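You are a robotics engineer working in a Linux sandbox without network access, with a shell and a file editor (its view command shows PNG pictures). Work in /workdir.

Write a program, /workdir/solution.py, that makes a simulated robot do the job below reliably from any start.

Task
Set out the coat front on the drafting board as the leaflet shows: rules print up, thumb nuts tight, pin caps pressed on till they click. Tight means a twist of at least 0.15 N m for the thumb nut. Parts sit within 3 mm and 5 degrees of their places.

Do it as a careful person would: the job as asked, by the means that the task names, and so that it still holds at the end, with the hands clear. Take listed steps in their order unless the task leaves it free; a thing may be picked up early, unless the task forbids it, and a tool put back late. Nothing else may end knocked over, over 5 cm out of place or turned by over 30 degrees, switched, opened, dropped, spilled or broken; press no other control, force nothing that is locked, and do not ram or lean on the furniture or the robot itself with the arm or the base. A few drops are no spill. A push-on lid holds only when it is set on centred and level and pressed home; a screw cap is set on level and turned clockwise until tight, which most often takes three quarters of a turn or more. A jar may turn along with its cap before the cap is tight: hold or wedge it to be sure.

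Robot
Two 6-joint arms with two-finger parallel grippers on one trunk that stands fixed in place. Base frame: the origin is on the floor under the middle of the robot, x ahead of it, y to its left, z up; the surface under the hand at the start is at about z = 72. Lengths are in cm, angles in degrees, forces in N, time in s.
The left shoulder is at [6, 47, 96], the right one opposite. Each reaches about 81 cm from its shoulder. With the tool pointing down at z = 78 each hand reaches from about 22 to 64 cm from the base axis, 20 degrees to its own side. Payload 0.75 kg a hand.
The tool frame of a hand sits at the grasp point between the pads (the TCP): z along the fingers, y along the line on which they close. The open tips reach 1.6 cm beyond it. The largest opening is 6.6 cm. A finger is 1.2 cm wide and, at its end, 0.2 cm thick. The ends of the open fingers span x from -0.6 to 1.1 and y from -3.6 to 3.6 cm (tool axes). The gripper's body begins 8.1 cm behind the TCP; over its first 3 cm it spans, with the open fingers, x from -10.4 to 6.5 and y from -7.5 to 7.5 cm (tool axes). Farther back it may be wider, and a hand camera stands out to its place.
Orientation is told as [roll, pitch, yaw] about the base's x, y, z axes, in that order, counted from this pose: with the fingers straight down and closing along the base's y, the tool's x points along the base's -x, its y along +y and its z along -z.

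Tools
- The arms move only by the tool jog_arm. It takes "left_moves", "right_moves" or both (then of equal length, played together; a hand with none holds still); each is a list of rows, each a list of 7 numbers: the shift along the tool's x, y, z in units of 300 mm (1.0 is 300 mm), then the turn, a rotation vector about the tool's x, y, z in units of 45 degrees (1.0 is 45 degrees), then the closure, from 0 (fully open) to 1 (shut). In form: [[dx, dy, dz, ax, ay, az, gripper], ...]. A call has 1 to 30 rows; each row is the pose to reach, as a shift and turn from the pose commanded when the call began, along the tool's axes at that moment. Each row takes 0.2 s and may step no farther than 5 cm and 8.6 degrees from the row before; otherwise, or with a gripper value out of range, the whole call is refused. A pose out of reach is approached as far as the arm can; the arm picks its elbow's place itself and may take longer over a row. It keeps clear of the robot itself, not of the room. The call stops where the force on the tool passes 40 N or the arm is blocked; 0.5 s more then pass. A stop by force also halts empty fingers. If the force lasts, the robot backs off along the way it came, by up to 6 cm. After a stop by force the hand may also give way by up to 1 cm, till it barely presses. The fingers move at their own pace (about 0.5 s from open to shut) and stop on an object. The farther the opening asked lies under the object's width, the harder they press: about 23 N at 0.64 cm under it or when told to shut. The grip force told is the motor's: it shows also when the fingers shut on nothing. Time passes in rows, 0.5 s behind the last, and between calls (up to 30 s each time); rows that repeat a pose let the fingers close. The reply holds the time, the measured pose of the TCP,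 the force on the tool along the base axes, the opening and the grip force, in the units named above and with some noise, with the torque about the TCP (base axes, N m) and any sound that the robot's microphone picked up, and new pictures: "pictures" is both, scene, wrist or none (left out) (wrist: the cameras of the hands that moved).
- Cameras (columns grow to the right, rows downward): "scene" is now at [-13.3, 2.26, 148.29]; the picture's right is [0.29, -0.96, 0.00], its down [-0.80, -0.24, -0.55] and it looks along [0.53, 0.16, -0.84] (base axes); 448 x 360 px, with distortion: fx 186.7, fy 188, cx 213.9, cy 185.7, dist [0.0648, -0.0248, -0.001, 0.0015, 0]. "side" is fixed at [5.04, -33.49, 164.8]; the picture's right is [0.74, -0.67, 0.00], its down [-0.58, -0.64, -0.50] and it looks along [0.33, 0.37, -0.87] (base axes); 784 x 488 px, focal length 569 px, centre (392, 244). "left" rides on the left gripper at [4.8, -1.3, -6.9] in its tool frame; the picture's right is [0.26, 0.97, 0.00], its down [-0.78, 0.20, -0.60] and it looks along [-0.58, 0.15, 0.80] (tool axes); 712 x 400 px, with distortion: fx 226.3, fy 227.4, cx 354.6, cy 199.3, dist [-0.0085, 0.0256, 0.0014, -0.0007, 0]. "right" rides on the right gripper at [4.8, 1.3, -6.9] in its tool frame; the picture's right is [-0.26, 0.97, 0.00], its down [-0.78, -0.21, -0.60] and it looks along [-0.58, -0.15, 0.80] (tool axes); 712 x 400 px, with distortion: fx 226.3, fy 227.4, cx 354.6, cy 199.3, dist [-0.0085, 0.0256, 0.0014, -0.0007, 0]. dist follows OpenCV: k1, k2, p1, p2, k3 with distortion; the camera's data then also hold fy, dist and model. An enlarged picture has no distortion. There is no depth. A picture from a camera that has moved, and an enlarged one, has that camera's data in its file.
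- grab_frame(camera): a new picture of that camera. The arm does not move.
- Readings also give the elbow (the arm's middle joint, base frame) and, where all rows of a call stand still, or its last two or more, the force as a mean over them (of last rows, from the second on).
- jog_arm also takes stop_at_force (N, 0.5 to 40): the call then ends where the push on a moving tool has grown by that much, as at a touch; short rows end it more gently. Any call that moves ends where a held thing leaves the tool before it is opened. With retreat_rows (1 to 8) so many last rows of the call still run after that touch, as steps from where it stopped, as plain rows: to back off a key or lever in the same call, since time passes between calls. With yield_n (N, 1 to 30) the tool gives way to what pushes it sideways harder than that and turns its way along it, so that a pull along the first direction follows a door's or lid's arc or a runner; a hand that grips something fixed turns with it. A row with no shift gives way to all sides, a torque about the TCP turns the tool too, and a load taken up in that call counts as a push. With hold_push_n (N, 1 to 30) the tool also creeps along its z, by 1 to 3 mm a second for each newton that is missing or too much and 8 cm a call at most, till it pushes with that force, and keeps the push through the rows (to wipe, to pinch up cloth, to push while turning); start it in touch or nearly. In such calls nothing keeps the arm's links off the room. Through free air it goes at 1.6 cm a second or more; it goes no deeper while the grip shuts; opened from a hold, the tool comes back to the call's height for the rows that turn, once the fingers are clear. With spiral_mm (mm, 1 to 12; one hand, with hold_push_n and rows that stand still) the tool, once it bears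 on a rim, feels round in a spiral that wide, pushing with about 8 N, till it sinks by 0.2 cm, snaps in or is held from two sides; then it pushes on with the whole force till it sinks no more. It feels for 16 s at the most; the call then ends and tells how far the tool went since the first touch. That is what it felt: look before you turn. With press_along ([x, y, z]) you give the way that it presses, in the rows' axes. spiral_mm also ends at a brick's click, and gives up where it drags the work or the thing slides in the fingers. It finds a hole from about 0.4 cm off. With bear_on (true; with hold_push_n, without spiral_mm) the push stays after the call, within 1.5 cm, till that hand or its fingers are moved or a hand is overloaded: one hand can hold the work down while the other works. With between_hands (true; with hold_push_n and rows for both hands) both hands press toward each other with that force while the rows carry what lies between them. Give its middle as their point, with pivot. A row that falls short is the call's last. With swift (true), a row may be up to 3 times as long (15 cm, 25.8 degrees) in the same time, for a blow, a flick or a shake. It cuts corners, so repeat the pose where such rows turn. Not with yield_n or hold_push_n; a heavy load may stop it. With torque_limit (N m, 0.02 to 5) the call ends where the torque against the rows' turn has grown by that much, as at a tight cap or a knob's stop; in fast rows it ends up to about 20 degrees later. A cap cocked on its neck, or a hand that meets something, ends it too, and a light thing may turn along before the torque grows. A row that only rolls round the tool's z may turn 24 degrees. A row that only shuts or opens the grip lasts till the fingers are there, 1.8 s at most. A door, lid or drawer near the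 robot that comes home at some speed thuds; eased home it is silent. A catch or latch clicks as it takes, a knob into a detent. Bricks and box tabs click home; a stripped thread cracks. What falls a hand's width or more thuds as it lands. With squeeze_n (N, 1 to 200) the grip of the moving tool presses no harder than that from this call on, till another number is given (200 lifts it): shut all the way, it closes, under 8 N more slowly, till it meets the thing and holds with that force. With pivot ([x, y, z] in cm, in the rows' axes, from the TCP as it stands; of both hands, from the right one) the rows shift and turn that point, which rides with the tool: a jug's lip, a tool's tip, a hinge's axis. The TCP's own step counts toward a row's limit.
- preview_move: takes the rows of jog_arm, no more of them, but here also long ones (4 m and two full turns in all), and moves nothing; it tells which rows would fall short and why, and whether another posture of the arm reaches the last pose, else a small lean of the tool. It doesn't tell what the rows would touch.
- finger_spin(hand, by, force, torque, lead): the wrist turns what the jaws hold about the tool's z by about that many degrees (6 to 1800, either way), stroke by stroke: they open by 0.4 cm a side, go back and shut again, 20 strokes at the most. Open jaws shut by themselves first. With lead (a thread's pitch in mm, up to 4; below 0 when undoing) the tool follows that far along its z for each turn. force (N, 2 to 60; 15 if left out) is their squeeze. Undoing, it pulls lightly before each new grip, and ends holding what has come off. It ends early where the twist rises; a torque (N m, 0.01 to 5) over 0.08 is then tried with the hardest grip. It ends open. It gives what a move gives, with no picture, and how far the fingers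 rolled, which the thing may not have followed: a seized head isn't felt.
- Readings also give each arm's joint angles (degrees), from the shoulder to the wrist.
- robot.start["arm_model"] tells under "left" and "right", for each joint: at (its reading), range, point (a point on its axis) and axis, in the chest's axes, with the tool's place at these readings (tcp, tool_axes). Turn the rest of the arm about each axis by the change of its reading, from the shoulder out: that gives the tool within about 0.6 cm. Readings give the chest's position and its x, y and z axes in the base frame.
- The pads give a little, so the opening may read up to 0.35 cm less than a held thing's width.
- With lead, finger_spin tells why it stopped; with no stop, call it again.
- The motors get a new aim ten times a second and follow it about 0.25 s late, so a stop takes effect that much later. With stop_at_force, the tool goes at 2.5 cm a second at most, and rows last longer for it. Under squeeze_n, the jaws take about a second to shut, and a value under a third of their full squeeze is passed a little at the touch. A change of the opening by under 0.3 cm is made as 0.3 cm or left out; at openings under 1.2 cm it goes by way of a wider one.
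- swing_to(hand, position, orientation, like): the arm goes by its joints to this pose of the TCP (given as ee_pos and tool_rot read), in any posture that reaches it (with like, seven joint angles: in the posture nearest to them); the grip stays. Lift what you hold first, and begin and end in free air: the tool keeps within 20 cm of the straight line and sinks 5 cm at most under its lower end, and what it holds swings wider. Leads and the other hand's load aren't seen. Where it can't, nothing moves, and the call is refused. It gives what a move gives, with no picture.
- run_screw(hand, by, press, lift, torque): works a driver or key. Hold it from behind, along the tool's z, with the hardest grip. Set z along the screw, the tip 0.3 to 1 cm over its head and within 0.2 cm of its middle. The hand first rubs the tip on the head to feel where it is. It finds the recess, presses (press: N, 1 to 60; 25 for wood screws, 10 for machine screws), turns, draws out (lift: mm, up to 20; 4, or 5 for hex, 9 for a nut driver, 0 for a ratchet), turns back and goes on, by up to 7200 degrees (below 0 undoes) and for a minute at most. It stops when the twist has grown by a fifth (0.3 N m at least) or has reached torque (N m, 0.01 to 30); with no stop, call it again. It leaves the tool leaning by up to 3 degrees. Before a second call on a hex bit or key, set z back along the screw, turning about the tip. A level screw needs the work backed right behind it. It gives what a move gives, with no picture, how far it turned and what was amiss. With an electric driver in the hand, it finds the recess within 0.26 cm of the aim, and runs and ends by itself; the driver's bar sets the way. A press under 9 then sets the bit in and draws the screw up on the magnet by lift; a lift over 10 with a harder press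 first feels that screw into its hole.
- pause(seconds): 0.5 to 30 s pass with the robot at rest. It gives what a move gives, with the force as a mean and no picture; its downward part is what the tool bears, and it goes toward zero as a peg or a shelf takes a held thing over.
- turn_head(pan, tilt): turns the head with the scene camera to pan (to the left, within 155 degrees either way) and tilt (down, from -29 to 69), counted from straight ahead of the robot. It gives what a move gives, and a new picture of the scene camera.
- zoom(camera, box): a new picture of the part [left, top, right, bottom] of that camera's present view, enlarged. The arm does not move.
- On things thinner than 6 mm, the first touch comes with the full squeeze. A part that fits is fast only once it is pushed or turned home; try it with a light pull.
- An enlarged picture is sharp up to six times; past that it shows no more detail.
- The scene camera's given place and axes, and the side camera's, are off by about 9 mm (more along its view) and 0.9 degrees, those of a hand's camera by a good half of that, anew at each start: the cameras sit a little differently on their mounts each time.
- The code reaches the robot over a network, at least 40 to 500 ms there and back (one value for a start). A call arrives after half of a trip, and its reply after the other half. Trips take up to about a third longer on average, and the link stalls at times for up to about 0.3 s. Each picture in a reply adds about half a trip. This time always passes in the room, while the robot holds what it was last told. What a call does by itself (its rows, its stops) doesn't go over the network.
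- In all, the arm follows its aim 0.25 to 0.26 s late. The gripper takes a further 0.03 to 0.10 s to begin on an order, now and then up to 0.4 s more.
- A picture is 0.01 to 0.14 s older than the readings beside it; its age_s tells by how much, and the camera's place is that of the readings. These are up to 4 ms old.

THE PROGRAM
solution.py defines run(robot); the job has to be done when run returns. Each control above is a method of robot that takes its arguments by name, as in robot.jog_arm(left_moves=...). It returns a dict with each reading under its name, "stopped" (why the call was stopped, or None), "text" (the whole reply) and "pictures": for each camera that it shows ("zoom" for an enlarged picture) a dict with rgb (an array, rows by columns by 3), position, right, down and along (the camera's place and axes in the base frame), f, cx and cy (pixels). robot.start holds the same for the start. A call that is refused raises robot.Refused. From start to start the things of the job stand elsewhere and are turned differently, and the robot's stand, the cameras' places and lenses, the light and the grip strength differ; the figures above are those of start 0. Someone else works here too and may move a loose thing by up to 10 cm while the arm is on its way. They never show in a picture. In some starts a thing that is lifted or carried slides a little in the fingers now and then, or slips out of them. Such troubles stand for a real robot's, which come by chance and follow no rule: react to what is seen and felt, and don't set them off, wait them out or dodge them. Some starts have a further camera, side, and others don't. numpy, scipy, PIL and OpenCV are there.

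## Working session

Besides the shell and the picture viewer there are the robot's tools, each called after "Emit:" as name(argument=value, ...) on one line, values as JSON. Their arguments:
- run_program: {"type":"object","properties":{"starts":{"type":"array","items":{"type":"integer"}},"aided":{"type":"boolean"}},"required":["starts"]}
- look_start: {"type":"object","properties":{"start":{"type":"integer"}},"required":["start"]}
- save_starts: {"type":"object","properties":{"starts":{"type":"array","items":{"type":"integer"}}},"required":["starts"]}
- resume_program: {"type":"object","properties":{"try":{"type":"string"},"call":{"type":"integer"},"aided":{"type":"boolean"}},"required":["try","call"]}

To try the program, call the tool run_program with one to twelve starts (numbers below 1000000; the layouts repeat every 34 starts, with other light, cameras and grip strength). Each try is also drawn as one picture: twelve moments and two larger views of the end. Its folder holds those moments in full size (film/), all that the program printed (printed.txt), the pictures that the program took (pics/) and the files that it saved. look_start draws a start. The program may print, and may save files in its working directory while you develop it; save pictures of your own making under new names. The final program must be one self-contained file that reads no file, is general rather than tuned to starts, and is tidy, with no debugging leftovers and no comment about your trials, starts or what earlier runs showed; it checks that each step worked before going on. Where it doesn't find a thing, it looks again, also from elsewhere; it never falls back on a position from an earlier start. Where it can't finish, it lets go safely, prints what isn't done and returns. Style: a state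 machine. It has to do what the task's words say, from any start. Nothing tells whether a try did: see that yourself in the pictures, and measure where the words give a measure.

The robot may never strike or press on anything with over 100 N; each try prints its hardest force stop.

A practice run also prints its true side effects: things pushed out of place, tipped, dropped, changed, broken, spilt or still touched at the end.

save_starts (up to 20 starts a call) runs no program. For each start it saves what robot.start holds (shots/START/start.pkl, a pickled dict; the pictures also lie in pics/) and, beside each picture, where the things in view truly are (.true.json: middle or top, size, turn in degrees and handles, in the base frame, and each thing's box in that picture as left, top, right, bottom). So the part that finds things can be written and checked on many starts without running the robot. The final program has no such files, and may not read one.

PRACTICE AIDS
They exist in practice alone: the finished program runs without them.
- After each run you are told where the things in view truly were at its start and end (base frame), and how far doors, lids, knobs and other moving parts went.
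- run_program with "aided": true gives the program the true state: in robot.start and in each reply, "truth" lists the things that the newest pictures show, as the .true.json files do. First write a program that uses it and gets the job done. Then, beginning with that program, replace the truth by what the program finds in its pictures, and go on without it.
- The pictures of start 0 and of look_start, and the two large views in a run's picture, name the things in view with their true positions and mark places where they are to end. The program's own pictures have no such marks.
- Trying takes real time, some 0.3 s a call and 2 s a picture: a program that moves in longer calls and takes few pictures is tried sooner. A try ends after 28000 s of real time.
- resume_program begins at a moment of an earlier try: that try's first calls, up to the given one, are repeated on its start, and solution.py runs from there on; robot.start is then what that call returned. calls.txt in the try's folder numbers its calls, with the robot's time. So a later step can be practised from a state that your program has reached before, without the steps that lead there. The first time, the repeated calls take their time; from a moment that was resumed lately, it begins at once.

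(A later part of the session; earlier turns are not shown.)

Emit:
run_program(starts=[65,106,74,85,86,90,98,102])

```text
start 65: the program ran to its end; ended at 2941 s after 1432 calls; force stops 0; side effects: none; picture: runs/050_start65/film.png
truly, at the start (base frame, cm): drafting board middle [41.5, 20.8, 74.2], turned -90.0 degrees; long drafting rule middle [44.6, 59.5, 73.8], turned -1.0 degrees; long drafting rule middle [44.5, 54.3, 73.8], turned -1.0 degrees; top line rule middle [44.3, 43.9, 73.8], turned -1.0 degrees; chest line rule middle [51.0, -6.0, 73.8], turned 0.0 degrees; waist line rule middle [51.0, -1.0, 73.8], turned 0.0 degrees; pocket line rule middle [51.0, -11.0, 73.8], turned 0.0 degrees; lapel rule middle [44.4, 49.1, 73.8], turned -1.0 degrees; armhole template middle [51.6, -18.1, 73.8], turned 0.0 degrees; button peg middle [30.0, -18.3, 74.3], turned -161.0 degrees; button peg middle [31.5, -4.1, 74.3], turned -107.0 degrees; thumb nut middle [39.5, -1.5, 73.5], turned 90.0 degrees; thumb nut middle [39.5, -7.5, 73.5], turned 90.0 degrees; thumb nut middle [39.5, -13.5, 73.5], turned 90.0 degrees; thumb nut middle [39.5, -19.5, 73.5], turned 90.0 degrees; pin cap middle [34.8, -0.9, 73.6], turned 90.0 degrees
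truly, at the end (base frame, cm): drafting board middle [41.3, 20.8, 74.2], turned -90.0 degrees; long drafting rule middle [34.7, 20.2, 74.2], turned -90.0 degrees; long drafting rule middle [47.9, 20.3, 74.2], turned -90.0 degrees; top line rule middle [41.2, 7.2, 74.7], turned 0.0 degrees; chest line rule middle [41.4, 18.7, 74.7], turned 0.0 degrees; waist line rule middle [41.3, 27.8, 74.7], turned -180.0 degrees; pocket line rule middle [41.3, 33.2, 74.7], turned -180.0 degrees; lapel rule middle [37.8, 17.6, 75.2], turned -74.0 degrees; armhole template middle [46.3, 13.0, 75.2], turned -91.0 degrees; button peg middle [31.6, 29.6, 74.3], turned -144.0 degrees; button peg middle [31.5, 23.3, 74.3], turned -163.0 degrees; thumb nut middle [47.8, 7.3, 76.2], turned 166.0 degrees; thumb nut middle [34.8, 7.3, 75.7], turned 96.0 degrees; thumb nut middle [47.8, 33.3, 75.7], turned -111.0 degrees; thumb nut middle [34.8, 33.3, 75.7], turned -101.0 degrees; pin cap middle [40.9, 7.3, 76.4], turned 137.0 degrees
The coat front is set out.

start 106: the program ran to its end; ended at 3256 s after 2076 calls; force stops 0; side effects: none; picture: runs/050_start106/film.png
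truly, at the start (base frame, cm): drafting board middle [55.8, 11.6, 74.2], turned 84.0 degrees; long drafting rule middle [55.3, 51.9, 73.8], turned -3.0 degrees; long drafting rule middle [55.0, 46.7, 73.8], turned -3.0 degrees; top line rule middle [54.5, 36.3, 73.8], turned -3.0 degrees; chest line rule middle [61.0, -16.0, 73.8], turned 0.0 degrees; waist line rule middle [61.0, -11.0, 73.8], turned 0.0 degrees; pocket line rule middle [61.0, -21.0, 73.8], turned 0.0 degrees; lapel rule middle [54.7, 41.5, 73.8], turned -3.0 degrees; armhole template middle [61.6, -28.1, 73.8], turned 0.0 degrees; button peg middle [36.4, -30.8, 72.9], turned -86.0 degrees; button peg middle [40.1, -12.6, 74.3], turned -83.0 degrees; thumb nut middle [49.5, -11.5, 73.5], turned 90.0 degrees; thumb nut middle [49.5, -17.5, 73.5], turned 90.0 degrees; thumb nut middle [49.5, -23.5, 73.5], turned 90.0 degrees; thumb nut middle [49.5, -29.5, 73.5], turned 90.0 degrees; pin cap middle [44.8, -10.9, 73.6], turned 90.0 degrees
truly, at the end (base frame, cm): drafting board middle [51.9, 13.3, 74.2], turned 85.0 degrees; long drafting rule middle [45.5, 14.4, 74.2], turned 85.0 degrees; long drafting rule middle [58.5, 13.3, 74.2], turned 85.0 degrees; top line rule middle [53.0, 26.7, 74.7], turned 175.0 degrees; chest line rule middle [52.1, 15.4, 74.7], turned 175.0 degrees; waist line rule middle [51.3, 6.2, 74.7], turned 175.0 degrees; pocket line rule middle [50.8, 0.9, 74.7], turned -5.0 degrees; lapel rule middle [55.5, 16.3, 75.2], turned -78.0 degrees; armhole template middle [47.7, 21.5, 75.2], turned 85.0 degrees; button peg middle [40.6, -0.6, 75.5], turned 43.0 degrees; button peg middle [60.9, 3.7, 74.3], turned -39.0 degrees; thumb nut middle [57.4, 0.3, 75.7], turned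 148.0 degrees; thumb nut middle [44.4, 1.4, 75.7], turned 148.0 degrees; thumb nut middle [59.5, 26.2, 75.7], turned 174.0 degrees; thumb nut middle [46.6, 27.3, 76.2], turned -173.0 degrees; pin cap middle [57.8, 5.7, 76.4], turned 107.0 degrees
Not done: 1 x button peg

start 74: the program ran to its end; ended at 3082 s after 1570 calls; force stops 0; side effects: none; picture: runs/050_start74/film.png
truly, at the start (base frame, cm): drafting board middle [39.0, 17.8, 74.2], turned -92.0 degrees; long drafting rule middle [45.2, 56.7, 73.8], turned 1.0 degrees; long drafting rule middle [45.3, 51.5, 73.8], turned 1.0 degrees; top line rule middle [45.6, 41.1, 73.8], turned 1.0 degrees; chest line rule middle [51.0, -11.0, 73.8], turned 0.0 degrees; waist line rule middle [51.0, -6.0, 73.8], turned 0.0 degrees; pocket line rule middle [51.0, -16.0, 73.8], turned 0.0 degrees; lapel rule middle [45.5, 46.3, 73.8], turned 1.0 degrees; armhole template middle [51.6, -23.1, 73.8], turned 0.0 degrees; button peg middle [31.7, -3.9, 74.3], turned 175.0 degrees; button peg middle [27.0, -11.1, 73.5], turned 111.0 degrees; thumb nut middle [39.5, -6.5, 73.5], turned 90.0 degrees; thumb nut middle [39.5, -12.5, 73.5], turned 90.0 degrees; thumb nut middle [39.5, -18.5, 73.5], turned 90.0 degrees; thumb nut middle [40.9, -25.2, 73.5], turned -9.0 degrees; pin cap middle [34.8, -5.9, 73.6], turned 90.0 degrees
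truly, at the end (base frame, cm): drafting board middle [39.0, 17.8, 74.2], turned -92.0 degrees; long drafting rule middle [32.5, 17.4, 74.2], turned -92.0 degrees; long drafting rule middle [45.5, 17.0, 74.2], turned -92.0 degrees; top line rule middle [38.5, 4.3, 74.7], turned -3.0 degrees; chest line rule middle [38.9, 15.7, 74.7], turned -2.0 degrees; waist line rule middle [39.2, 24.8, 74.7], turned -2.0 degrees; pocket line rule middle [39.5, 30.2, 74.7], turned 178.0 degrees; lapel rule middle [35.4, 14.7, 75.2], turned -75.0 degrees; armhole template middle [43.7, 9.7, 75.2], turned -92.0 degrees; button peg middle [29.2, 20.6, 74.3], turned 114.0 degrees; button peg middle [29.4, 27.0, 74.3], turned 5.0 degrees; thumb nut middle [45.0, 4.0, 76.2], turned 173.0 degrees; thumb nut middle [32.0, 4.5, 75.7], turned 179.0 degrees; thumb nut middle [45.9, 30.0, 75.7], turned 162.0 degrees; thumb nut middle [32.9, 30.5, 75.7], turned 68.0 degrees; pin cap middle [38.1, 4.3, 76.4], turned 27.0 degrees
The coat front is set out.

start 85: the program ran to its end; ended at 2629 s after 1290 calls; force stops 0; side effects: none; picture: runs/050_start85/film.png
truly, at the start (base frame, cm): drafting board middle [41.0, 21.5, 74.2], turned -93.0 degrees; long drafting rule middle [41.5, 61.7, 73.8], turned 1.0 degrees; long drafting rule middle [41.6, 56.5, 73.8], turned 1.0 degrees; top line rule middle [41.9, 46.1, 73.8], turned 1.0 degrees; chest line rule middle [51.0, -6.0, 73.8], turned 0.0 degrees; waist line rule middle [51.0, -1.0, 73.8], turned 0.0 degrees; pocket line rule middle [51.0, -11.0, 73.8], turned 0.0 degrees; lapel rule middle [41.7, 51.3, 73.8], turned 1.0 degrees; armhole template middle [51.6, -18.1, 73.8], turned 0.0 degrees; button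 peg middle [28.3, -9.4, 74.3], turned -102.0 degrees; button peg middle [37.4, -23.2, 73.5], turned -173.0 degrees; thumb nut middle [39.5, -1.5, 73.5], turned 90.0 degrees; thumb nut middle [39.5, -7.5, 73.5], turned 90.0 degrees; thumb nut middle [39.5, -13.5, 73.5], turned 90.0 degrees; thumb nut middle [39.5, -19.5, 73.5], turned 90.0 degrees; pin cap middle [34.8, -0.9, 73.6], turned 90.0 degrees
truly, at the end (base frame, cm): drafting board middle [40.8, 21.6, 74.2], turned -93.0 degrees; long drafting rule middle [34.3, 21.4, 74.2], turned -93.0 degrees; long drafting rule middle [47.4, 20.6, 74.2], turned -93.0 degrees; top line rule middle [40.2, 8.0, 74.7], turned -3.0 degrees; chest line rule middle [40.7, 19.4, 74.7], turned -3.0 degrees; waist line rule middle [41.3, 28.7, 74.7], turned 177.0 degrees; pocket line rule middle [41.6, 34.0, 74.7], turned 177.0 degrees; lapel rule middle [37.2, 18.5, 75.2], turned -77.0 degrees; armhole template middle [45.5, 13.4, 75.2], turned -93.0 degrees; button peg middle [31.2, 24.5, 74.3], turned 29.0 degrees; button peg middle [31.5, 30.9, 74.3], turned 60.0 degrees; thumb nut middle [46.6, 7.7, 76.2], turned 174.0 degrees; thumb nut middle [33.6, 8.4, 75.7], turned -162.0 degrees; thumb nut middle [48.0, 33.7, 75.7], turned 79.0 degrees; thumb nut middle [35.0, 34.4, 75.7], turned 70.0 degrees; pin cap middle [39.7, 8.1, 76.4], turned 47.0 degrees
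The coat front is set out.

start 86: the program ran to its end; ended at 2778 s after 1506 calls; force stops 0; side effects: none; picture: runs/050_start86/film.png
truly, at the start (base frame, cm): drafting board middle [40.8, 11.7, 74.2], turned -90.0 degrees; long drafting rule middle [42.6, 50.5, 73.8], turned -4.0 degrees; long drafting rule middle [42.2, 45.4, 73.8], turned -4.0 degrees; top line rule middle [41.5, 35.0, 73.8], turned -4.0 degrees; chest line rule middle [51.0, -16.0, 73.8], turned 0.0 degrees; waist line rule middle [51.0, -11.0, 73.8], turned 0.0 degrees; pocket line rule middle [51.0, -21.0, 73.8], turned 0.0 degrees; lapel rule middle [41.9, 40.2, 73.8], turned -4.0 degrees; armhole template middle [51.6, -28.1, 73.8], turned 0.0 degrees; button peg middle [39.0, -33.3, 73.5], turned 62.0 degrees; button peg middle [28.2, -17.4, 74.3], turned 97.0 degrees; thumb nut middle [39.5, -11.5, 73.5], turned 90.0 degrees; thumb nut middle [39.5, -17.5, 73.5], turned 90.0 degrees; thumb nut middle [39.5, -23.5, 73.5], turned 90.0 degrees; thumb nut middle [39.5, -29.5, 73.5], turned 90.0 degrees; pin cap middle [34.8, -10.9, 73.6], turned 90.0 degrees
truly, at the end (base frame, cm): drafting board middle [40.5, 11.7, 74.2], turned -89.0 degrees; long drafting rule middle [34.0, 11.0, 74.2], turned -90.0 degrees; long drafting rule middle [47.1, 11.3, 74.2], turned -89.0 degrees; top line rule middle [40.7, -1.8, 74.7], turned 0.0 degrees; chest line rule middle [40.6, 9.6, 74.7], turned 1.0 degrees; waist line rule middle [40.4, 18.8, 74.7], turned -180.0 degrees; pocket line rule middle [40.4, 24.1, 74.7], turned -179.0 degrees; lapel rule middle [37.2, 8.4, 75.2], turned -73.0 degrees; armhole template middle [45.5, 4.0, 75.2], turned -89.0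 degrees; button peg middle [30.6, 20.3, 74.3], turned -179.0 degrees; button peg middle [30.7, 14.2, 74.3], turned 11.0 degrees; thumb nut middle [47.1, -1.8, 76.2], turned 156.0 degrees; thumb nut middle [34.1, -1.9, 75.7], turned -152.0 degrees; thumb nut middle [46.9, 24.2, 75.7], turned -74.0 degrees; thumb nut middle [33.9, 24.1, 75.7], turned -123.0 degrees; pin cap middle [40.2, -1.8, 76.4], turned 170.0 degrees
The coat front is set out.

start 90: the program ran to its end; ended at 1552 s after 861 calls; force stops 0; side effects: none; picture: runs/050_start90/film.png
truly, at the start (base frame, cm): drafting board middle [48.0, 22.9, 74.2], turned -93.0 degrees; long drafting rule middle [49.4, 61.5, 73.8], turned -2.0 degrees; long drafting rule middle [49.3, 56.3, 73.8], turned -2.0 degrees; top line rule middle [48.9, 45.9, 73.8], turned -2.0 degrees; chest line rule middle [56.0, -6.0, 73.8], turned 0.0 degrees; waist line rule middle [56.0, -1.0, 73.8], turned 0.0 degrees; pocket line rule middle [56.0, -11.0, 73.8], turned 0.0 degrees; lapel rule middle [49.1, 51.1, 73.8], turned -2.0 degrees; armhole template middle [56.6, -18.1, 73.8], turned 0.0 degrees; button peg middle [32.5, -10.2, 73.5], turned 130.0 degrees; button peg middle [35.6, -21.9, 74.3], turned -58.0 degrees; thumb nut middle [44.5, -1.5, 73.5], turned 90.0 degrees; thumb nut middle [44.5, -7.5, 73.5], turned 90.0 degrees; thumb nut middle [44.6, -14.5, 73.5], turned 160.0 degrees; thumb nut middle [44.5, -19.5, 73.5], turned 90.0 degrees; pin cap middle [39.8, -0.9, 73.6], turned 90.0 degrees
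truly, at the end (base frame, cm): drafting board middle [48.0, 23.0, 74.2], turned -93.0 degrees; long drafting rule middle [41.5, 22.7, 74.2], turned -93.0 degrees; long drafting rule middle [54.5, 22.2, 74.2], turned -93.0 degrees; top line rule middle [47.3, 9.5, 74.7], turned -2.0 degrees; chest line rule middle [48.0, 20.9, 74.7], turned -3.0 degrees; waist line rule middle [48.3, 30.1, 74.7], turned 177.0 degrees; pocket line rule middle [48.7, 35.5, 74.7], turned 177.0 degrees; lapel rule middle [44.5, 20.0, 75.2], turned -76.0 degrees; armhole template middle [52.6, 14.9, 75.2], turned -93.0 degrees; button peg middle [32.5, -10.2, 73.5], turned 130.0 degrees; button peg middle [35.6, -21.8, 74.3], turned -58.0 degrees; thumb nut middle [53.9, 9.2, 76.3], turned 75.0 degrees; thumb nut middle [40.9, 9.8, 75.9], turned -105.0 degrees; thumb nut middle [32.3, 1.3, 73.1], turned -132.0 degrees; thumb nut middle [44.5, -19.5, 73.5], turned 90.0 degrees; pin cap middle [39.8, -0.9, 73.6], turned 90.0 degrees
Not done: 4 x thumb nut, 5 x pin cap, 2 x button peg

start 98: the program ran to its end; ended at 2609 s after 1473 calls; force stops 1, the hardest at 121 N; side effects: none; picture: runs/050_start98/film.png
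truly, at the start (base frame, cm): drafting board middle [44.9, 20.4, 74.2], turned -90.0 degrees; long drafting rule middle [42.0, 60.2, 73.8], turned 10.0 degrees; long drafting rule middle [42.9, 55.1, 73.8], turned 10.0 degrees; top line rule middle [44.7, 44.9, 73.8], turned 10.0 degrees; chest line rule middle [51.0, -6.0, 73.8], turned 0.0 degrees; waist line rule middle [51.0, -1.0, 73.8], turned 0.0 degrees; pocket line rule middle [51.0, -11.0, 73.8], turned 0.0 degrees; lapel rule middle [43.8, 50.0, 73.8], turned 10.0 degrees; armhole template middle [51.6, -18.1, 73.8], turned 0.0 degrees; button peg middle [48.3, -23.0, 73.5], turned 89.0 degrees; button peg middle [28.7, -1.5, 73.6], turned -81.0 degrees; thumb nut middle [39.5, -1.5, 73.5], turned 90.0 degrees; thumb nut middle [39.5, -7.5, 73.5], turned 90.0 degrees; thumb nut middle [39.5, -13.5, 73.5], turned 90.0 degrees; thumb nut middle [39.5, -19.5, 73.5], turned 90.0 degrees; pin cap middle [35.8, -1.5, 73.6], turned 121.0 degrees
truly, at the end (base frame, cm): drafting board middle [44.8, 20.4, 74.2], turned -90.0 degrees; long drafting rule middle [38.3, 19.9, 74.2], turned -89.0 degrees; long drafting rule middle [51.4, 19.9, 74.2], turned -90.0 degrees; top line rule middle [44.9, 6.9, 74.7], turned 0.0 degrees; chest line rule middle [44.8, 18.3, 74.7], turned 0.0 degrees; waist line rule middle [44.8, 27.5, 74.7], turned 1.0 degrees; pocket line rule middle [44.8, 32.8, 74.7], turned 0.0 degrees; lapel rule middle [41.4, 17.1, 75.2], turned -73.0 degrees; armhole template middle [49.9, 12.6, 75.2], turned -90.0 degrees; button peg middle [35.0, 29.2, 74.3], turned 101.0 degrees; button peg middle [35.0, 22.9, 74.3], turned -54.0 degrees; thumb nut middle [51.4, 6.9, 76.2], turned 106.0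 degrees; thumb nut middle [38.4, 6.8, 75.7], turned -170.0 degrees; thumb nut middle [51.3, 32.9, 75.7], turned -93.0 degrees; thumb nut middle [38.3, 32.8, 75.7], turned -106.0 degrees; pin cap middle [44.5, 6.9, 76.4], turned 68.0 degrees
The coat front is set out.

start 102: the program ran to its end; ended at 3355 s after 1887 calls; force stops 1, the hardest at 40 N; side effects: none; picture: runs/050_start102/film.png
truly, at the start (base frame, cm): drafting board middle [42.4, 11.6, 74.2], turned 85.0 degrees; long drafting rule middle [44.5, 51.7, 73.8], turned -2.0 degrees; long drafting rule middle [44.2, 46.5, 73.8], turned -2.0 degrees; top line rule middle [43.8, 36.1, 73.8], turned -2.0 degrees; chest line rule middle [51.0, -16.0, 73.8], turned 0.0 degrees; waist line rule middle [51.0, -11.0, 73.8], turned 0.0 degrees; pocket line rule middle [51.0, -21.0, 73.8], turned 0.0 degrees; lapel rule middle [44.0, 41.3, 73.8], turned -2.0 degrees; armhole template middle [51.6, -28.1, 73.8], turned 0.0 degrees; button peg middle [30.1, -31.7, 74.3], turned 168.0 degrees; button peg middle [27.5, -17.6, 73.5], turned 36.0 degrees; thumb nut middle [39.5, -11.5, 73.5], turned 90.0 degrees; thumb nut middle [39.5, -17.5, 73.5], turned 90.0 degrees; thumb nut middle [39.5, -23.5, 73.5], turned 90.0 degrees; thumb nut middle [40.9, -28.7, 73.5], turned -175.0 degrees; pin cap middle [34.8, -10.9, 73.6], turned 90.0 degrees
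truly, at the end (base frame, cm): drafting board middle [41.2, 12.9, 74.2], turned 82.0 degrees; long drafting rule middle [34.8, 14.4, 74.2], turned 83.0 degrees; long drafting rule middle [47.7, 12.5, 74.2], turned 82.0 degrees; top line rule middle [43.0, 26.3, 74.7], turned 172.0 degrees; chest line rule middle [41.6, 15.0, 74.7], turned -8.0 degrees; waist line rule middle [40.3, 6.0, 74.7], turned 172.0 degrees; pocket line rule middle [39.5, 0.6, 74.7], turned -8.0 degrees; lapel rule middle [45.0, 15.7, 75.2], turned -81.0 degrees; armhole template middle [37.3, 21.3, 75.2], turned 82.0 degrees; button peg middle [49.8, 2.9, 74.3], turned 43.0 degrees; button peg middle [50.6, 9.1, 74.3], turned 12.0 degrees; thumb nut middle [46.0, -0.3, 75.7], turned 54.0 degrees; thumb nut middle [33.1, 1.4, 75.7], turned -173.0 degrees; thumb nut middle [49.4, 25.5, 75.7], turned -82.0 degrees; thumb nut middle [36.6, 27.2, 76.2], turned -123.0 degrees; pin cap middle [46.7, 5.0, 76.4], turned 135.0 degrees
The coat front is set out.
```

```bash
cd /workdir; cat lg cl; for s in 65 106 74 85 86 90 98 102; do echo "=== $s"; grep -E "SETBACK|MISHAP|CRASH|BOARD" runs/050_start$s/out.txt | cut -c1-150 | uniq -c | tail -45; done
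```

```text
#!/bin/bash
# lg RUN PATTERN [tail]
grep -E "$2" runs/$1/out.txt | cut -c1-175 | tail -n ${3:-60}
#!/usr/bin/env python3
# cl RUN FROM TO [hand]: one line for each call
import sys,re
run,a,b=sys.argv[1],int(sys.argv[2]),int(sys.argv[3])
for blk in re.split(r'(?m)^#(?=\d+ )',open(f'/workdir/runs/{run}/text.txt').read())[1:]:
    n=int(blk.split()[0])
    if a<=n<=b:
        head=blk.splitlines()[0]; h='left' if 'left' in head else 'right'
        g=lambda k:(re.search(r'(?m)^'+k+r': (.*)',blk) or [0,''])[1]
        rows=re.search(r"_moves': \((\d+)",head)
        extra=[l[:110] for l in blk.splitlines()[1:] if l.startswith(('stopped','heard')) or 'reach' in l]
        print(n,head.split()[1],h[0],rows[1] if rows else '',g('time'),g(h+'_ee_pos'),g(h+'_tool_rot'),'F',g(h+'_contact_force'),'o',g(h+'_opening'),g(h+'_grasp_force'),*extra)
=== 65
      1 !! SETBACK in LOCATE long rule -> CHOOSE
      1 !! MISHAP <run_path>.Slip: stopped in row 8 (left hand): the held thing left the tool; the commanded pose is now the measured one
      1 !! SETBACK in CARRY long rule -> RECOVER
      1 !! SETBACK in SET_DOWN chest rule -> PLAN
      2 !! SETBACK in PICK waist rule -> LOCATE
      1 !! SETBACK in PICK pocket rule -> LOCATE
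      1 !! SETBACK in SET_DOWN pocket rule -> INSPECT
      1 !! SETBACK in SET_DOWN armhole template -> PLAN
      1 !! MISHAP <run_path>.Slip: stopped in row 3 (right hand): the held thing left the tool; the commanded pose is now the measured one
      1 !! SETBACK in PICK thumb nut -> RECOVER
      1 !! SETBACK in SET_DOWN thumb nut -> PLAN
      1 !! SETBACK in PICK thumb nut -> LOCATE
      1 !! SETBACK in LOCATE thumb nut -> CHOOSE
      1 !! SETBACK in SET_DOWN thumb nut -> LOCATE
      2 !! SETBACK in SET_DOWN pin cap -> PLAN
      1 !! SETBACK in SET_DOWN button peg -> PLAN
=== 106
      1 !! BOARD MOVED 345 345 [ 0.   -1.55  0.02 -0.02 -0.02  0.66]
      1 !! SETBACK in PICK long rule -> LOCATE
      1 !! SETBACK in SET_DOWN chest rule -> PLAN
      1 !! SETBACK in INSERT top rule -> CARRY
      1 !! SETBACK in SET_DOWN top rule -> INSPECT
      1 !! SETBACK in SET_DOWN waist rule -> PLAN
      1 !! SETBACK in SET_DOWN armhole template -> PLAN
      2 !! SETBACK in SET_DOWN thumb nut -> PLAN
      3 !! SETBACK in SET_DOWN pin cap -> PLAN
      1 !! SETBACK in SET_DOWN button peg -> PLAN
      1 !! SETBACK in CARRY button peg -> CARRY
      1 !! SETBACK in SET_DOWN button peg -> LOCATE
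      1 !! SETBACK in CARRY button peg -> CARRY
      1 !! SETBACK in SET_DOWN button peg -> LOCATE
      1 !! SETBACK in CARRY button peg -> CARRY
      1 !! SETBACK in SET_DOWN button peg -> LOCATE
      1 !! SETBACK in CARRY button peg -> CARRY
      1 !! SETBACK in SET_DOWN button peg -> LOCATE
      1 !! SETBACK in CARRY button peg -> CARRY
      1 !! SETBACK in SET_DOWN button peg -> LOCATE
      1 !! SETBACK in CARRY button peg -> CARRY
      1 !! SETBACK in SET_DOWN button peg -> LOCATE
      1 !! SETBACK in CARRY button peg -> CARRY
      1 !! SETBACK in SET_DOWN button peg -> LOCATE
      1 !! SETBACK in CARRY button peg -> CARRY
=== 74
      1 !! SETBACK in SET_DOWN chest rule -> PLAN
      1 !! SETBACK in SET_DOWN waist rule -> PLAN
      1 !! SETBACK in SET_DOWN pocket rule -> PLAN
      1 !! SETBACK in SET_DOWN armhole template -> PLAN
      2 !! SETBACK in SET_DOWN thumb nut -> PLAN
      1 !! SETBACK in INSERT pin cap -> CARRY
      1 !! SETBACK in SET_DOWN pin cap -> LOCATE
      1 !! SETBACK in PICK pin cap -> LOCATE
      2 !! SETBACK in SET_DOWN pin cap -> PLAN
=== 85
      1 !! SETBACK in SET_DOWN chest rule -> PLAN
      1 !! SETBACK in PICK waist rule -> LOCATE
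      1 !! SETBACK in LOCATE pocket rule -> CHOOSE
      1 !! SETBACK in SET_DOWN pocket rule -> PLAN
      1 !! SETBACK in PICK pocket rule -> LOCATE
      1 !! SETBACK in LOCATE pocket rule -> CHOOSE
      1 !! SETBACK in SET_DOWN armhole template -> PLAN
      2 !! SETBACK in SET_DOWN thumb nut -> PLAN
      2 !! SETBACK in SET_DOWN pin cap -> PLAN
      1 !! SETBACK in SET_DOWN button peg -> PLAN
=== 86
      1 !! SETBACK in SET_DOWN chest rule -> PLAN
      1 !! SETBACK in SET_DOWN waist rule -> PLAN
      1 !! SETBACK in SET_DOWN pocket rule -> PLAN
      1 !! SETBACK in INSERT lapel rule -> CARRY
      1 !! SETBACK in SET_DOWN lapel rule -> INSPECT
      1 !! SETBACK in SET_DOWN armhole template -> PLAN
      2 !! SETBACK in SET_DOWN thumb nut -> PLAN
      3 !! SETBACK in SET_DOWN pin cap -> PLAN
      1 !! SETBACK in SET_DOWN button peg -> PLAN
=== 90
      1 !! SETBACK in SET_DOWN chest rule -> PLAN
      1 !! SETBACK in SET_DOWN waist rule -> PLAN
      1 !! SETBACK in SET_DOWN pocket rule -> PLAN
      1 !! MISHAP <run_path>.Slip: stopped in row 8 (left hand): the held thing left the tool; the commanded pose is now the measured one
      1 !! SETBACK in CARRY lapel rule -> RECOVER
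      3 !! SETBACK in PICK armhole template -> LOCATE
      1 !! SETBACK in SET_DOWN armhole template -> INSPECT
      1 !! SETBACK in CARRY armhole template -> CARRY
      1 !! SETBACK in SET_DOWN armhole template -> INSPECT
      1 !! SETBACK in SET_DOWN thumb nut -> PLAN
      1 !! SETBACK in PICK thumb nut -> LOCATE
      1 !! SETBACK in LOCATE thumb nut -> CHOOSE
      3 !! SETBACK in MAKE_ROOM thumb nut -> LOCATE
=== 98
      1 !! SETBACK in LOCATE long rule -> CHOOSE
      1 !! SETBACK in SET_DOWN chest rule -> PLAN
      1 !! SETBACK in PICK waist rule -> LOCATE
      1 !! SETBACK in SET_DOWN pocket rule -> PLAN
      1 !! MISHAP <run_path>.Mishap: stopped in row 3 (left hand): the force on the tool passed its limit at 121 N (the readings are from after the stop); the
      1 !! SETBACK in PRESS pocket rule -> RECOVER
      1 !! SETBACK in SET_DOWN armhole template -> PLAN
      1 !! SETBACK in SET_DOWN thumb nut -> PLAN
      1 !! SETBACK in PICK pin cap -> LOCATE
      1 !! SETBACK in LOCATE pin cap -> CHOOSE
      2 !! SETBACK in SET_DOWN pin cap -> PLAN
      1 !! SETBACK in SET_DOWN button peg -> PLAN
=== 102
      1 !! SETBACK in SET_DOWN chest rule -> PLAN
      1 !! SETBACK in CHECK long rule -> CHOOSE
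      1 !! SETBACK in UNCOVER long rule -> CHOOSE
      1 !! SETBACK in SET_DOWN chest rule -> PLAN
      1 !! MISHAP <run_path>.Slip: stopped in row 3 (left hand): the held thing left the tool; the commanded pose is now the measured one
      1 !! SETBACK in CARRY long rule -> RECOVER
      1 !! BOARD MOVED 168 163 [-5.02  4.63 -0.65 -0.03  0.02  0.15]
      1 !! MISHAP <run_path>.Mishap: stopped in row 5 (left hand): the force on the tool passed its limit at 40 N (the readings are from after the stop); the 
      1 !! SETBACK in CARRY long rule -> RECOVER
      1 !! BOARD MOVED 134 121 [-6.73  7.49  0.3  -0.04 -0.05 -2.79]
      1 !! SETBACK in MAKE_ROOM chest rule -> LOCATE
      1 !! SETBACK in SET_DOWN chest rule -> PLAN
      1 !! SETBACK in PICK waist rule -> LOCATE
      1 !! SETBACK in INSERT waist rule -> CARRY
      2 !! SETBACK in SET_DOWN waist rule -> INSPECT
      1 !! SETBACK in SET_DOWN armhole template -> PLAN
      2 !! SETBACK in SET_DOWN thumb nut -> PLAN
      3 !! SETBACK in SET_DOWN pin cap -> PLAN
      1 !! SETBACK in SET_DOWN button peg -> PLAN
```

```bash
cd /workdir; cat src/40_arm.py
```

```text
# ----------------------------------------------------------------------------
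# One arm: calibration against the board, and motion that allows for joint friction
# ----------------------------------------------------------------------------

SHOULDER = np.array([6.0, 47.0, 96.0])  # the left one
FULL_OPENING = 6.6
WRIST_SPAN = 60.2
JOINT_RANGE = np.array([[-174, -103, 18, -174, -104, -174], [174, 69.8, 177, 174, 125, 174]]) * DEG
JOINT_STIFFNESS = np.array([34000, 34000, 34000, 6000, 6000, 6000])  # N cm for each radian


class Mishap(Exception):
    """Something went wrong on the way: the hand met an obstacle or lost what it held."""


class Resistance(Mishap):
    """A turn has met the torque that it was to stop at."""


class Slip(Mishap):
    """The part has left the fingers."""


class Calibration:
    """Joint offsets, camera mount and base offset of one arm, from its pictures of the board."""
    SPREAD = np.r_[np.full(6, 2.5 * DEG), np.full(3, 0.5), np.full(3, 0.6 * DEG),
                   1.5, 1.5, 1.0, 0.4 * DEG, 0.4 * DEG, 2 * DEG]
    MISFIT = np.linalg.inv(stiffness(0.04, 0.1))

    def __init__(self, shoulder):
        self.shoulder = shoulder
        self.x = np.zeros(18)
        self.sightings = []
        self.local = None

    def base(self):
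        return nudged(flat(*self.shoulder), self.x[12:]) @ flat(*-self.shoulder)

    def modelled(self, q):
        return self.base() @ forward(self.shoulder, q + self.x[:6])[0]

    def leftover(self, T):
        """What the last picture showed beyond the model; it fades with the distance from there."""
        if self.local is None:
            return np.zeros(6)
        where, twist = self.local
        apart = twist_between(where, T)
        return twist * np.exp(-(apart[:3] @ apart[:3]) / 12 ** 2 - (apart[3:] @ apart[3:]) / 0.5 ** 2)

    def tool(self, q):
        T = self.modelled(q)
        return nudged(T, self.leftover(T))

    def postures(self, T):
        """Joint readings and wrist spans for many tool poses."""
        q, span = inverse(self.shoulder, inv(self.base()) @ T)
        return q - self.x[:6], span

    def joints(self, T):
        """The joint readings at which the tool truly has the pose T, or comes nearest to it."""
        return np.clip(self.postures(nudged(T, -self.leftover(T)))[0], *JOINT_RANGE)

    def camera(self, tool, mount):
        return tool @ mount @ nudged(np.eye(4), self.x[6:12])

    def compare(self, sighting):
        """How far a sighting puts the board off, the derivative of that, and its uncertainty."""
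        q, mount, seen, covariance, board = sighting
        base, origin = self.base(), board[:3, 3]
        tool, points, axes = forward(self.shoulder, q + self.x[:6])
        tool, points, axes = base @ tool, apply(base, points), axes @ base[:3, :3].T
        camera = self.camera(tool, mount)
        J = np.hstack([np.vstack([np.cross(axes, origin - points).T, axes.T]),
                       twists_about(camera[:3, 3], camera[:3, :3], origin),
                       twists_about(self.shoulder, np.eye(3), origin)])
        lever = twists_about(tool[:3, 3], np.eye(3), origin)
        weight = np.linalg.inv(covariance + lever @ self.MISFIT @ lever.T)
        return twist_between(camera @ seen, board), J, weight, lever

    def learn(self, view, fit, board):
        covariance = np.linalg.inv(fit.information + stiffness(20, 60))
        sighting = (view.q, view.mount, inv(view.camera) @ fit.T, covariance, board)
        self.sightings = self.sightings[:14] + self.sightings[14:][-40:] + [sighting]
        for _ in range(3 if len(self.sightings) < 14 else 1):
            A, b = np.diag(self.SPREAD ** -2), -self.x / self.SPREAD ** 2
            for each in self.sightings:
                miss, J, weight, _ = self.compare(each)
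                trust = 1 if len(self.sightings) < 4 else 1 / (1 + miss @ weight @ miss / 30)
                A += trust * J.T @ weight @ J
                b += trust * J.T @ weight @ miss
            self.x = self.x + np.linalg.solve(A, b)
        miss, _, weight, lever = self.compare(sighting)
        self.local = self.modelled(view.q), self.MISFIT @ lever.T @ weight @ miss


class Slack:
    """How far each joint's command must lead it: its sag under gravity, and friction against its motion."""

    def __init__(self):
        self.x = np.array([[0, 0, -1.3, 0.3], [0, -1.2, -1.3, 0.7], [0, -0.3, 0, 0.45],
                           [0, 0, 0, 0.15], [0, -0.3, 0, 0.15], [0, 0, 0, 0.25]])[:, [0, 1, 3]] * DEG
        self.P = np.tile(np.diag(np.array([0.05, 0.3, 0.15]) * DEG) ** 2, (6, 1, 1))

    def terms(self, shoulder, q, sense):
        tool, points, axes = forward(shoulder, q)
        masses = [(points[2], 1.0, 2), (points[3], 1.0, 3), ((points[3] + tool[:3, 3]) / 2, 1.6, 5)]
        load = sum(weight * (np.arange(6) < carried_by) * np.einsum('ij,ij->i', axes, np.cross(at - points, -UP))
                   for at, weight, carried_by in masses)
        return np.c_[np.ones(6), load / [1, 150, 60, 16, 16, 1], sense]

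    def lead(self, terms):
        return (self.x * terms).sum(1)

    def learn(self, terms, lead, joints):
        for j in np.flatnonzero(joints):
            self.P[j, 0, 0] += (0.05 * DEG) ** 2
            spread = self.P[j] @ terms[j]
            gain = spread / (terms[j] @ spread + (0.1 * DEG) ** 2)
            self.x[j] += gain * (lead[j] - self.x[j] @ terms[j])
            self.P[j] -= np.outer(gain, spread)

    def forget(self):
        self.x[:, 0] = 0
        self.P[:, 0, :] = self.P[:, :, 0] = 0
        self.P[:, 0, 0] = (self.x[:, 2] + 0.1 * DEG) ** 2


class Arm:
    """Moves one hand to true poses, and takes pictures with it."""

    def __init__(self, robot, name, board):
        self.robot, self.name, self.board = robot, name, board
        self.side = 1 if name == 'left' else -1
        self.shoulder = SHOULDER * [1, self.side, 1]
        self.calibration, self.slack = Calibration(self.shoulder), Slack()
        self.closure, self.clicked = 0.0, False
        self.load = self.hold = self.mount = None
        self.read(robot.start)
        self.lose_command()

    def read(self, reply):
        self.reply = reply
        roll, pitch, yaw = np.array(reply[self.name + '_tool_rot']) * DEG
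        self.told = pose(rot(2, yaw) @ rot(1, pitch) @ rot(0, roll) @ DOWNWARD, reply[self.name + '_ee_pos'])
        q = np.array(reply[self.name + '_joint angles'])[[0, 1, 3, 4, 5, 6]] * DEG
        q[[0, 3, 5]] *= -self.side
        exact = inverse(self.shoulder, self.told, np.copysign(1, q[4]))[0]
        self.q = exact if np.abs(exact - q).max() < 0.6 * DEG else q
        self.opening = reply[self.name + '_opening']
        self.force = np.array(reply[self.name + '_contact_force'])

    def call(self, control, **arguments):
        self.read(getattr(self.robot, control)(**arguments))
        self.clicked |= any(word in str(self.reply.get('heard')) for word in ('snap', 'click'))
        return self.reply

    def lose_command(self):
        """After the robot has set the command itself, it is estimated anew from the readings."""
        self.slack.forget()
        self.command = self.q + self.slack.lead(self.slack.terms(self.shoulder, self.q, np.zeros(6)))

    @property
    def tool(self):
        return self.calibration.tool(self.q)

    @property
    def held(self):
        """The pose of the part in the hand."""
        return self.tool @ inv(self.hold)

    @property
    def lowest(self):
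        """The height of the shut fingers' lowest point."""
        return apply(self.tool, finger_points(0))[:, 2].min()

    def set_opening(self, opening):
        self.closure = float(np.clip(1 - opening / FULL_OPENING, 0, 1))

    def grip(self, opening):
        self.set_opening(opening)
        self.wait(2)

    def play(self, commands, **options):
        """Sends joint commands as rows of jog_arm."""
        commands = self.within_limits([np.clip(q, *JOINT_RANGE) for q in commands])
        while commands:
            start = inv(forward(self.shoulder, self.command)[0])
            steps = [start @ forward(self.shoulder, q)[0] for q in commands[:30]]
            rows = [np.r_[T[:3, 3] / 30, rotvec(T[:3, :3]) / (45 * DEG), self.closure].tolist() for T in steps]
            reply = self.call('jog_arm', **{self.name + '_moves': rows}, **(options if len(commands) <= 30 else {}))
            self.command, commands = commands[:30][-1], commands[30:]
            if reply['stopped'] or 'out of reach' in reply['text']:
                self.lose_command()
                why = str(reply['stopped'] or 'a pose was out of reach')
                raise (Slip if 'left the tool' in why else Resistance if 'torque' in why else Mishap)(why)
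        if self.load and self.opening < self.load.shape.width - 1.0:
            raise Slip('the fingers have shut on nothing')

    def route(self, start, goal, pace):
        """Joint angles along a straight line of the TCP, one for each row, easing out at the end."""
        A, B = forward(self.shoulder, start)[0], forward(self.shoulder, goal)[0]
        way = twist_between(A, B)
        length = max(np.linalg.norm(way[:3]) / pace, np.linalg.norm(way[3:]) / (6.5 * DEG),
                     np.abs(goal - start)[[0, 3, 4, 5]].sum() / (7.5 * DEG))
        if length <= 0.35:
            return [goal]
        count = int(np.ceil(length + 1.2))
        steps = np.minimum(1, np.minimum(np.arange(count) * 0.5 + 0.6, np.arange(count)[::-1] * 0.5 + 0.25))
        path = []
        for share in np.cumsum(steps)[:-1] / steps.sum():
            between = start + share * (goal - start)
            T = forward(self.shoulder, between)[0]
            T[:3, 3] = A[:3, 3] + share * way[:3]
            wrist = T[:3, 3] - HAND * T[:3, 2] - self.shoulder
            T[:3, 3] -= wrist * max(0, 1 - WRIST_SPAN / np.linalg.norm(wrist))
            q = inverse(self.shoulder, T, np.copysign(1, between[4]))[0]
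            path.append(between + wrap(q - between))
        return path + [goal]

    def move(self, *goals, pace=4.0, **options):
        """Goes through the true tool poses given; pace is in cm for each row."""
        path = [self.q]
        for goal in goals:
            path += self.route(path[-1], self.calibration.joints(goal), pace)
        self.follow(path[1:], **options)

    def follow(self, path, touching=False, dwell=0, **options):
        """Goes through joint angles, one set for each row; in free air it learns the slack from the outcome."""
        lead, commands, before = self.command - self.q, [], self.q
        for previous, q in zip([before] + path, path):
            moving = np.abs(q - previous) > 0.025 * DEG
            terms = self.slack.terms(self.shoulder, q, np.sign(q - previous))
            lead = np.where(moving, self.slack.lead(terms), lead)
            commands.append(q + lead)
        self.play(commands + commands[-1:] * dwell, **options)
        if not touching:
            self.slack.learn(terms, self.command - self.q, moving)
        trace_move(self, before, path[-1], terms, moving, not touching)  #D

    def strain(self, point, force):
        """What to add to the joint commands so that a point of the tool bears on something with that much more force."""
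        _, points, axes = forward(self.shoulder, self.q + self.calibration.x[:6])
        return np.cross(axes, point - points) @ force / JOINT_STIFFNESS

    def push_down(self, point, newtons):
        self.play([self.command + share * self.strain(point, -newtons * UP) for share in (0.5, 1, 1)])

    def rub(self, point, newtons):
        """Works a point of the tool, which bears on something, to and fro in several directions."""
        strains = [self.strain(point, np.r_[way, 0]) for way in circle((0, 0), newtons, 8)[[0, 2, 1, 3]]]
        self.play([self.command + share * strain for strain in strains for share in (1, 1, 0, -1, -1, 0)])

    def within_limits(self, commands):
        """Halves the steps that are too long for one row."""
        result, waiting = [self.command], commands[::-1]
        while waiting:
            way = twist_between(forward(self.shoulder, result[-1])[0], forward(self.shoulder, waiting[-1])[0])
            if np.linalg.norm(way[:3]) < 4.7 and np.linalg.norm(way[3:]) < 8 * DEG:
                result.append(waiting.pop())
            else:
                waiting.append((result[-1] + waiting[-1]) / 2)
        return result[1:]

    def settle(self, goal, cm=0.08, degrees=0.6, tries=6):
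        """Corrects the pose until the readings agree with the goal."""
        for _ in range(tries):
            miss = twist_between(self.tool, goal)
            if np.linalg.norm(miss[:3]) < cm and np.linalg.norm(miss[3:]) < degrees * DEG:
                return True
            self.move(goal, pace=1.0)
        return False

    def wait(self, rows=1, **options):
        self.play([self.command] * rows, **options)

    def swing(self, T):
        """Goes by the joints to a pose as the robot reads it; this also makes the command known."""
        R = T[:3, :3] @ DOWNWARD
        angles = np.array([np.arctan2(R[2, 1], R[2, 2]), -np.arcsin(R[2, 0]), np.arctan2(R[1, 0], R[0, 0])])
        q = inverse(self.shoulder, T)[0]
        like = np.insert(q * [-self.side, 1, 1, -self.side, 1, -self.side], 2, 0)
        self.call('swing_to', hand=self.name, position=T[:3, 3].tolist(),
                  orientation=(angles / DEG).tolist(), like=(like / DEG).tolist())
        self.slack.forget()
        self.command = q

    def place_view(self, view):
        view.tool = self.calibration.tool(view.q)
        view.camera = self.calibration.camera(view.tool, view.mount)
        if self.load:
            self.load.T = view.tool @ inv(self.hold)

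    def snapshot(self):
        """The hand camera's view, from the last reply if that has one."""
        if self.name not in self.reply.get('pictures', {}):
            self.wait(pictures='wrist')
        view = View(self.reply.pop('pictures')[self.name])
        view.q, view.opening = self.q, self.opening
        view.mount = self.mount = inv(forward(self.shoulder, self.q)[0]) @ view.told
        self.place_view(view)
        return view

    def enlarge(self, view, point, radius):
        """An enlarged picture of what lies within radius of a point; the hand has not moved since view."""
        half = np.clip(radius * view.focal[0] / max(apply(inv(view.camera), point)[2], 3), 34, 150) * np.array([1.78, 1])
        corner = np.clip(view.project(point) - half, 0, np.array(view.rgb.shape[1::-1]) - 2 * half)
        box = np.r_[corner, corner + 2 * half].astype(int).tolist()
        close = View(self.robot.zoom(camera=self.name, box=box)['pictures']['zoom'])
        drift = view.camera @ inv(view.told) @ close.told @ inv(view.camera)
        close.camera, close.tool, close.opening = drift @ view.camera, drift @ view.tool, view.opening
        return close

    def look(self):
        """A view whose camera pose is corrected by the board, if enough of that is in sight."""
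        view = self.snapshot()
        fit = self.board.follow(view)
        if fit.agreeing > 40 and fit.share > 0.55:
            self.calibration.learn(view, fit, self.board.T)
            self.place_view(view)
        view.board_fit = fit  #D
        return view
```

```bash
cd /workdir; for s in 65 106 74 85 86 90 98 102; do echo $s $(stat -c %y runs/050_start$s/ck/00000.pkl runs/050_start$s/v/0001* runs/050_start$s/out.txt runs/050_start$s/film.png 2>/dev/null | cut -c12-19); done; for s in 6 17 64; do echo $s $(stat -c %y runs/049_start$s/v/0001* runs/049_start$s/out.txt runs/049_start$s/film.png | cut -c12-19); done; nproc; grep -n -B22 -A8 "121 N" runs/050_start98/out.txt | cut -c1-220
```

```text
65 05:05:23 06:23:28 00:00:00
106 05:06:18 06:32:28 00:00:00
74 05:06:12 06:30:39 00:00:00
85 05:04:33 06:16:53 00:00:00
86 05:04:41 06:22:46 00:00:00
90 05:06:15 05:44:44 00:00:00
98 05:06:06 06:19:34 00:00:00
102 05:04:39 06:31:18 00:00:00
6 04:03:05 04:10:33 00:00:00
17 04:02:54 04:10:53 00:00:00
64 04:01:20 04:13:27 00:00:00
2
411-74 pocket rule refit 0.83 0.57 [ 0.24  0.17  1.17  0.23 -1.85  0.06]
412-   board 75 57 [-0.28 -0.12 -0.13  0.04 -0.09 -0.19]
413-  INSERT pocket rule 0 True shift 0 off 0.07 height 0.22 of 0.85 [-0.22  0.22]
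414-== INSPECT call 386 t 677.3
415-75 inspect
416-  bears out top rule 53 0.60 [-0.04  0.27  0.42 -0.   -0.11 -0.4 ]
417-  bears out long rule 61 1.00 [-1.2  -0.01  1.46  0.09 -0.    0.  ]
418-  bears out chest rule 117 0.99 [ 0.22 -0.02 -1.86  0.01 -0.68  0.06]
419-  bears out waist rule 122 0.99 [ 0.5   0.63 -1.56  0.   -0.49 -0.48]
420-  bears out long rule 88 0.99 [-0.44 -0.01  2.2  -0.21 -0.    0.11]
421-== checkpoint call 388 t 680.8 CHOOSE 5 pocket rule
422-== CHECK call 388 t 680.8
423-76 pocket rule refit 0.96 1.00 [ 1.02 -0.31  0.27  0.01 -0.66  0.73]
424-CHECK pocket rule 0.96 [ 1.04 -1.14 -0.48  1.    0.51  1.02]
425-== checkpoint call 389 t 685.2 PRESS 5 pocket rule
426-  press left tilt 5 [ 0.08  0.28  1.37  0.21  0.1  -0.05] [-10.6   3.5   9.8]
427-  TOUCH pocket rule (-12.5, -6.5) 0.10
428-== CHECK call 395 t 692.9
429-77 pocket rule refit 0.98 0.94 [ 1.07 -0.28  0.01  0.01 -0.43  0.69]
430-CHECK pocket rule 0.98 [ 1.08 -1.05 -0.48  1.05  0.5   0.49]
431-== checkpoint call 397 t 695.6 PRESS 5 pocket rule
432-  press left tilt 5 [ 0.79  0.54  2.59 -0.1  -0.16  0.13] [-9.5  3.8  6.9]
433:!! MISHAP <run_path>.Mishap: stopped in row 3 (left hand): the force on the tool passed its limit at 121 N (the readings are from after the stop); the commanded pose is now the measured one
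434-!! SETBACK in PRESS pocket rule -> RECOVER
435-== RECOVER call 402 t 704.2
436-== INSPECT call 404 t 706.4
437-78 inspect
438-  bears out top rule 54 0.56 [ 0.62  0.81  0.56 -0.    0.01 -0.07]
439-  bears out long rule 59 1.00 [-0.99 -0.01  2.21  0.05 -0.    0.05]
440-  bears out chest rule 118 0.98 [ 0.24  0.25 -1.38  0.   -0.2  -0.04]
441-  bears out waist rule 122 0.97 [ 0.55 -0.48 -0.11  0.    0.25  0.13]
```

```bash
cd /workdir; grep -n "121 N" runs/050_start98/text.txt | head -2; n=$(grep -n "121 N" runs/050_start98/text.txt | head -1 | cut -d: -f1); head -n $n runs/050_start98/text.txt | grep -E "^#[0-9]+ " | tail -1
```

```text
8590:stops so far: 1, the hardest at 121 N
8591:stopped in row 3 (left hand): the force on the tool passed its limit at 121 N (the readings are from after the stop); the commanded pose is now the measured one
#402 jog_arm {'left_moves': (3, [0.003, 0.0037, 0.0098, -0.0044, 0.0052, -0.0003, 1.0])}
```

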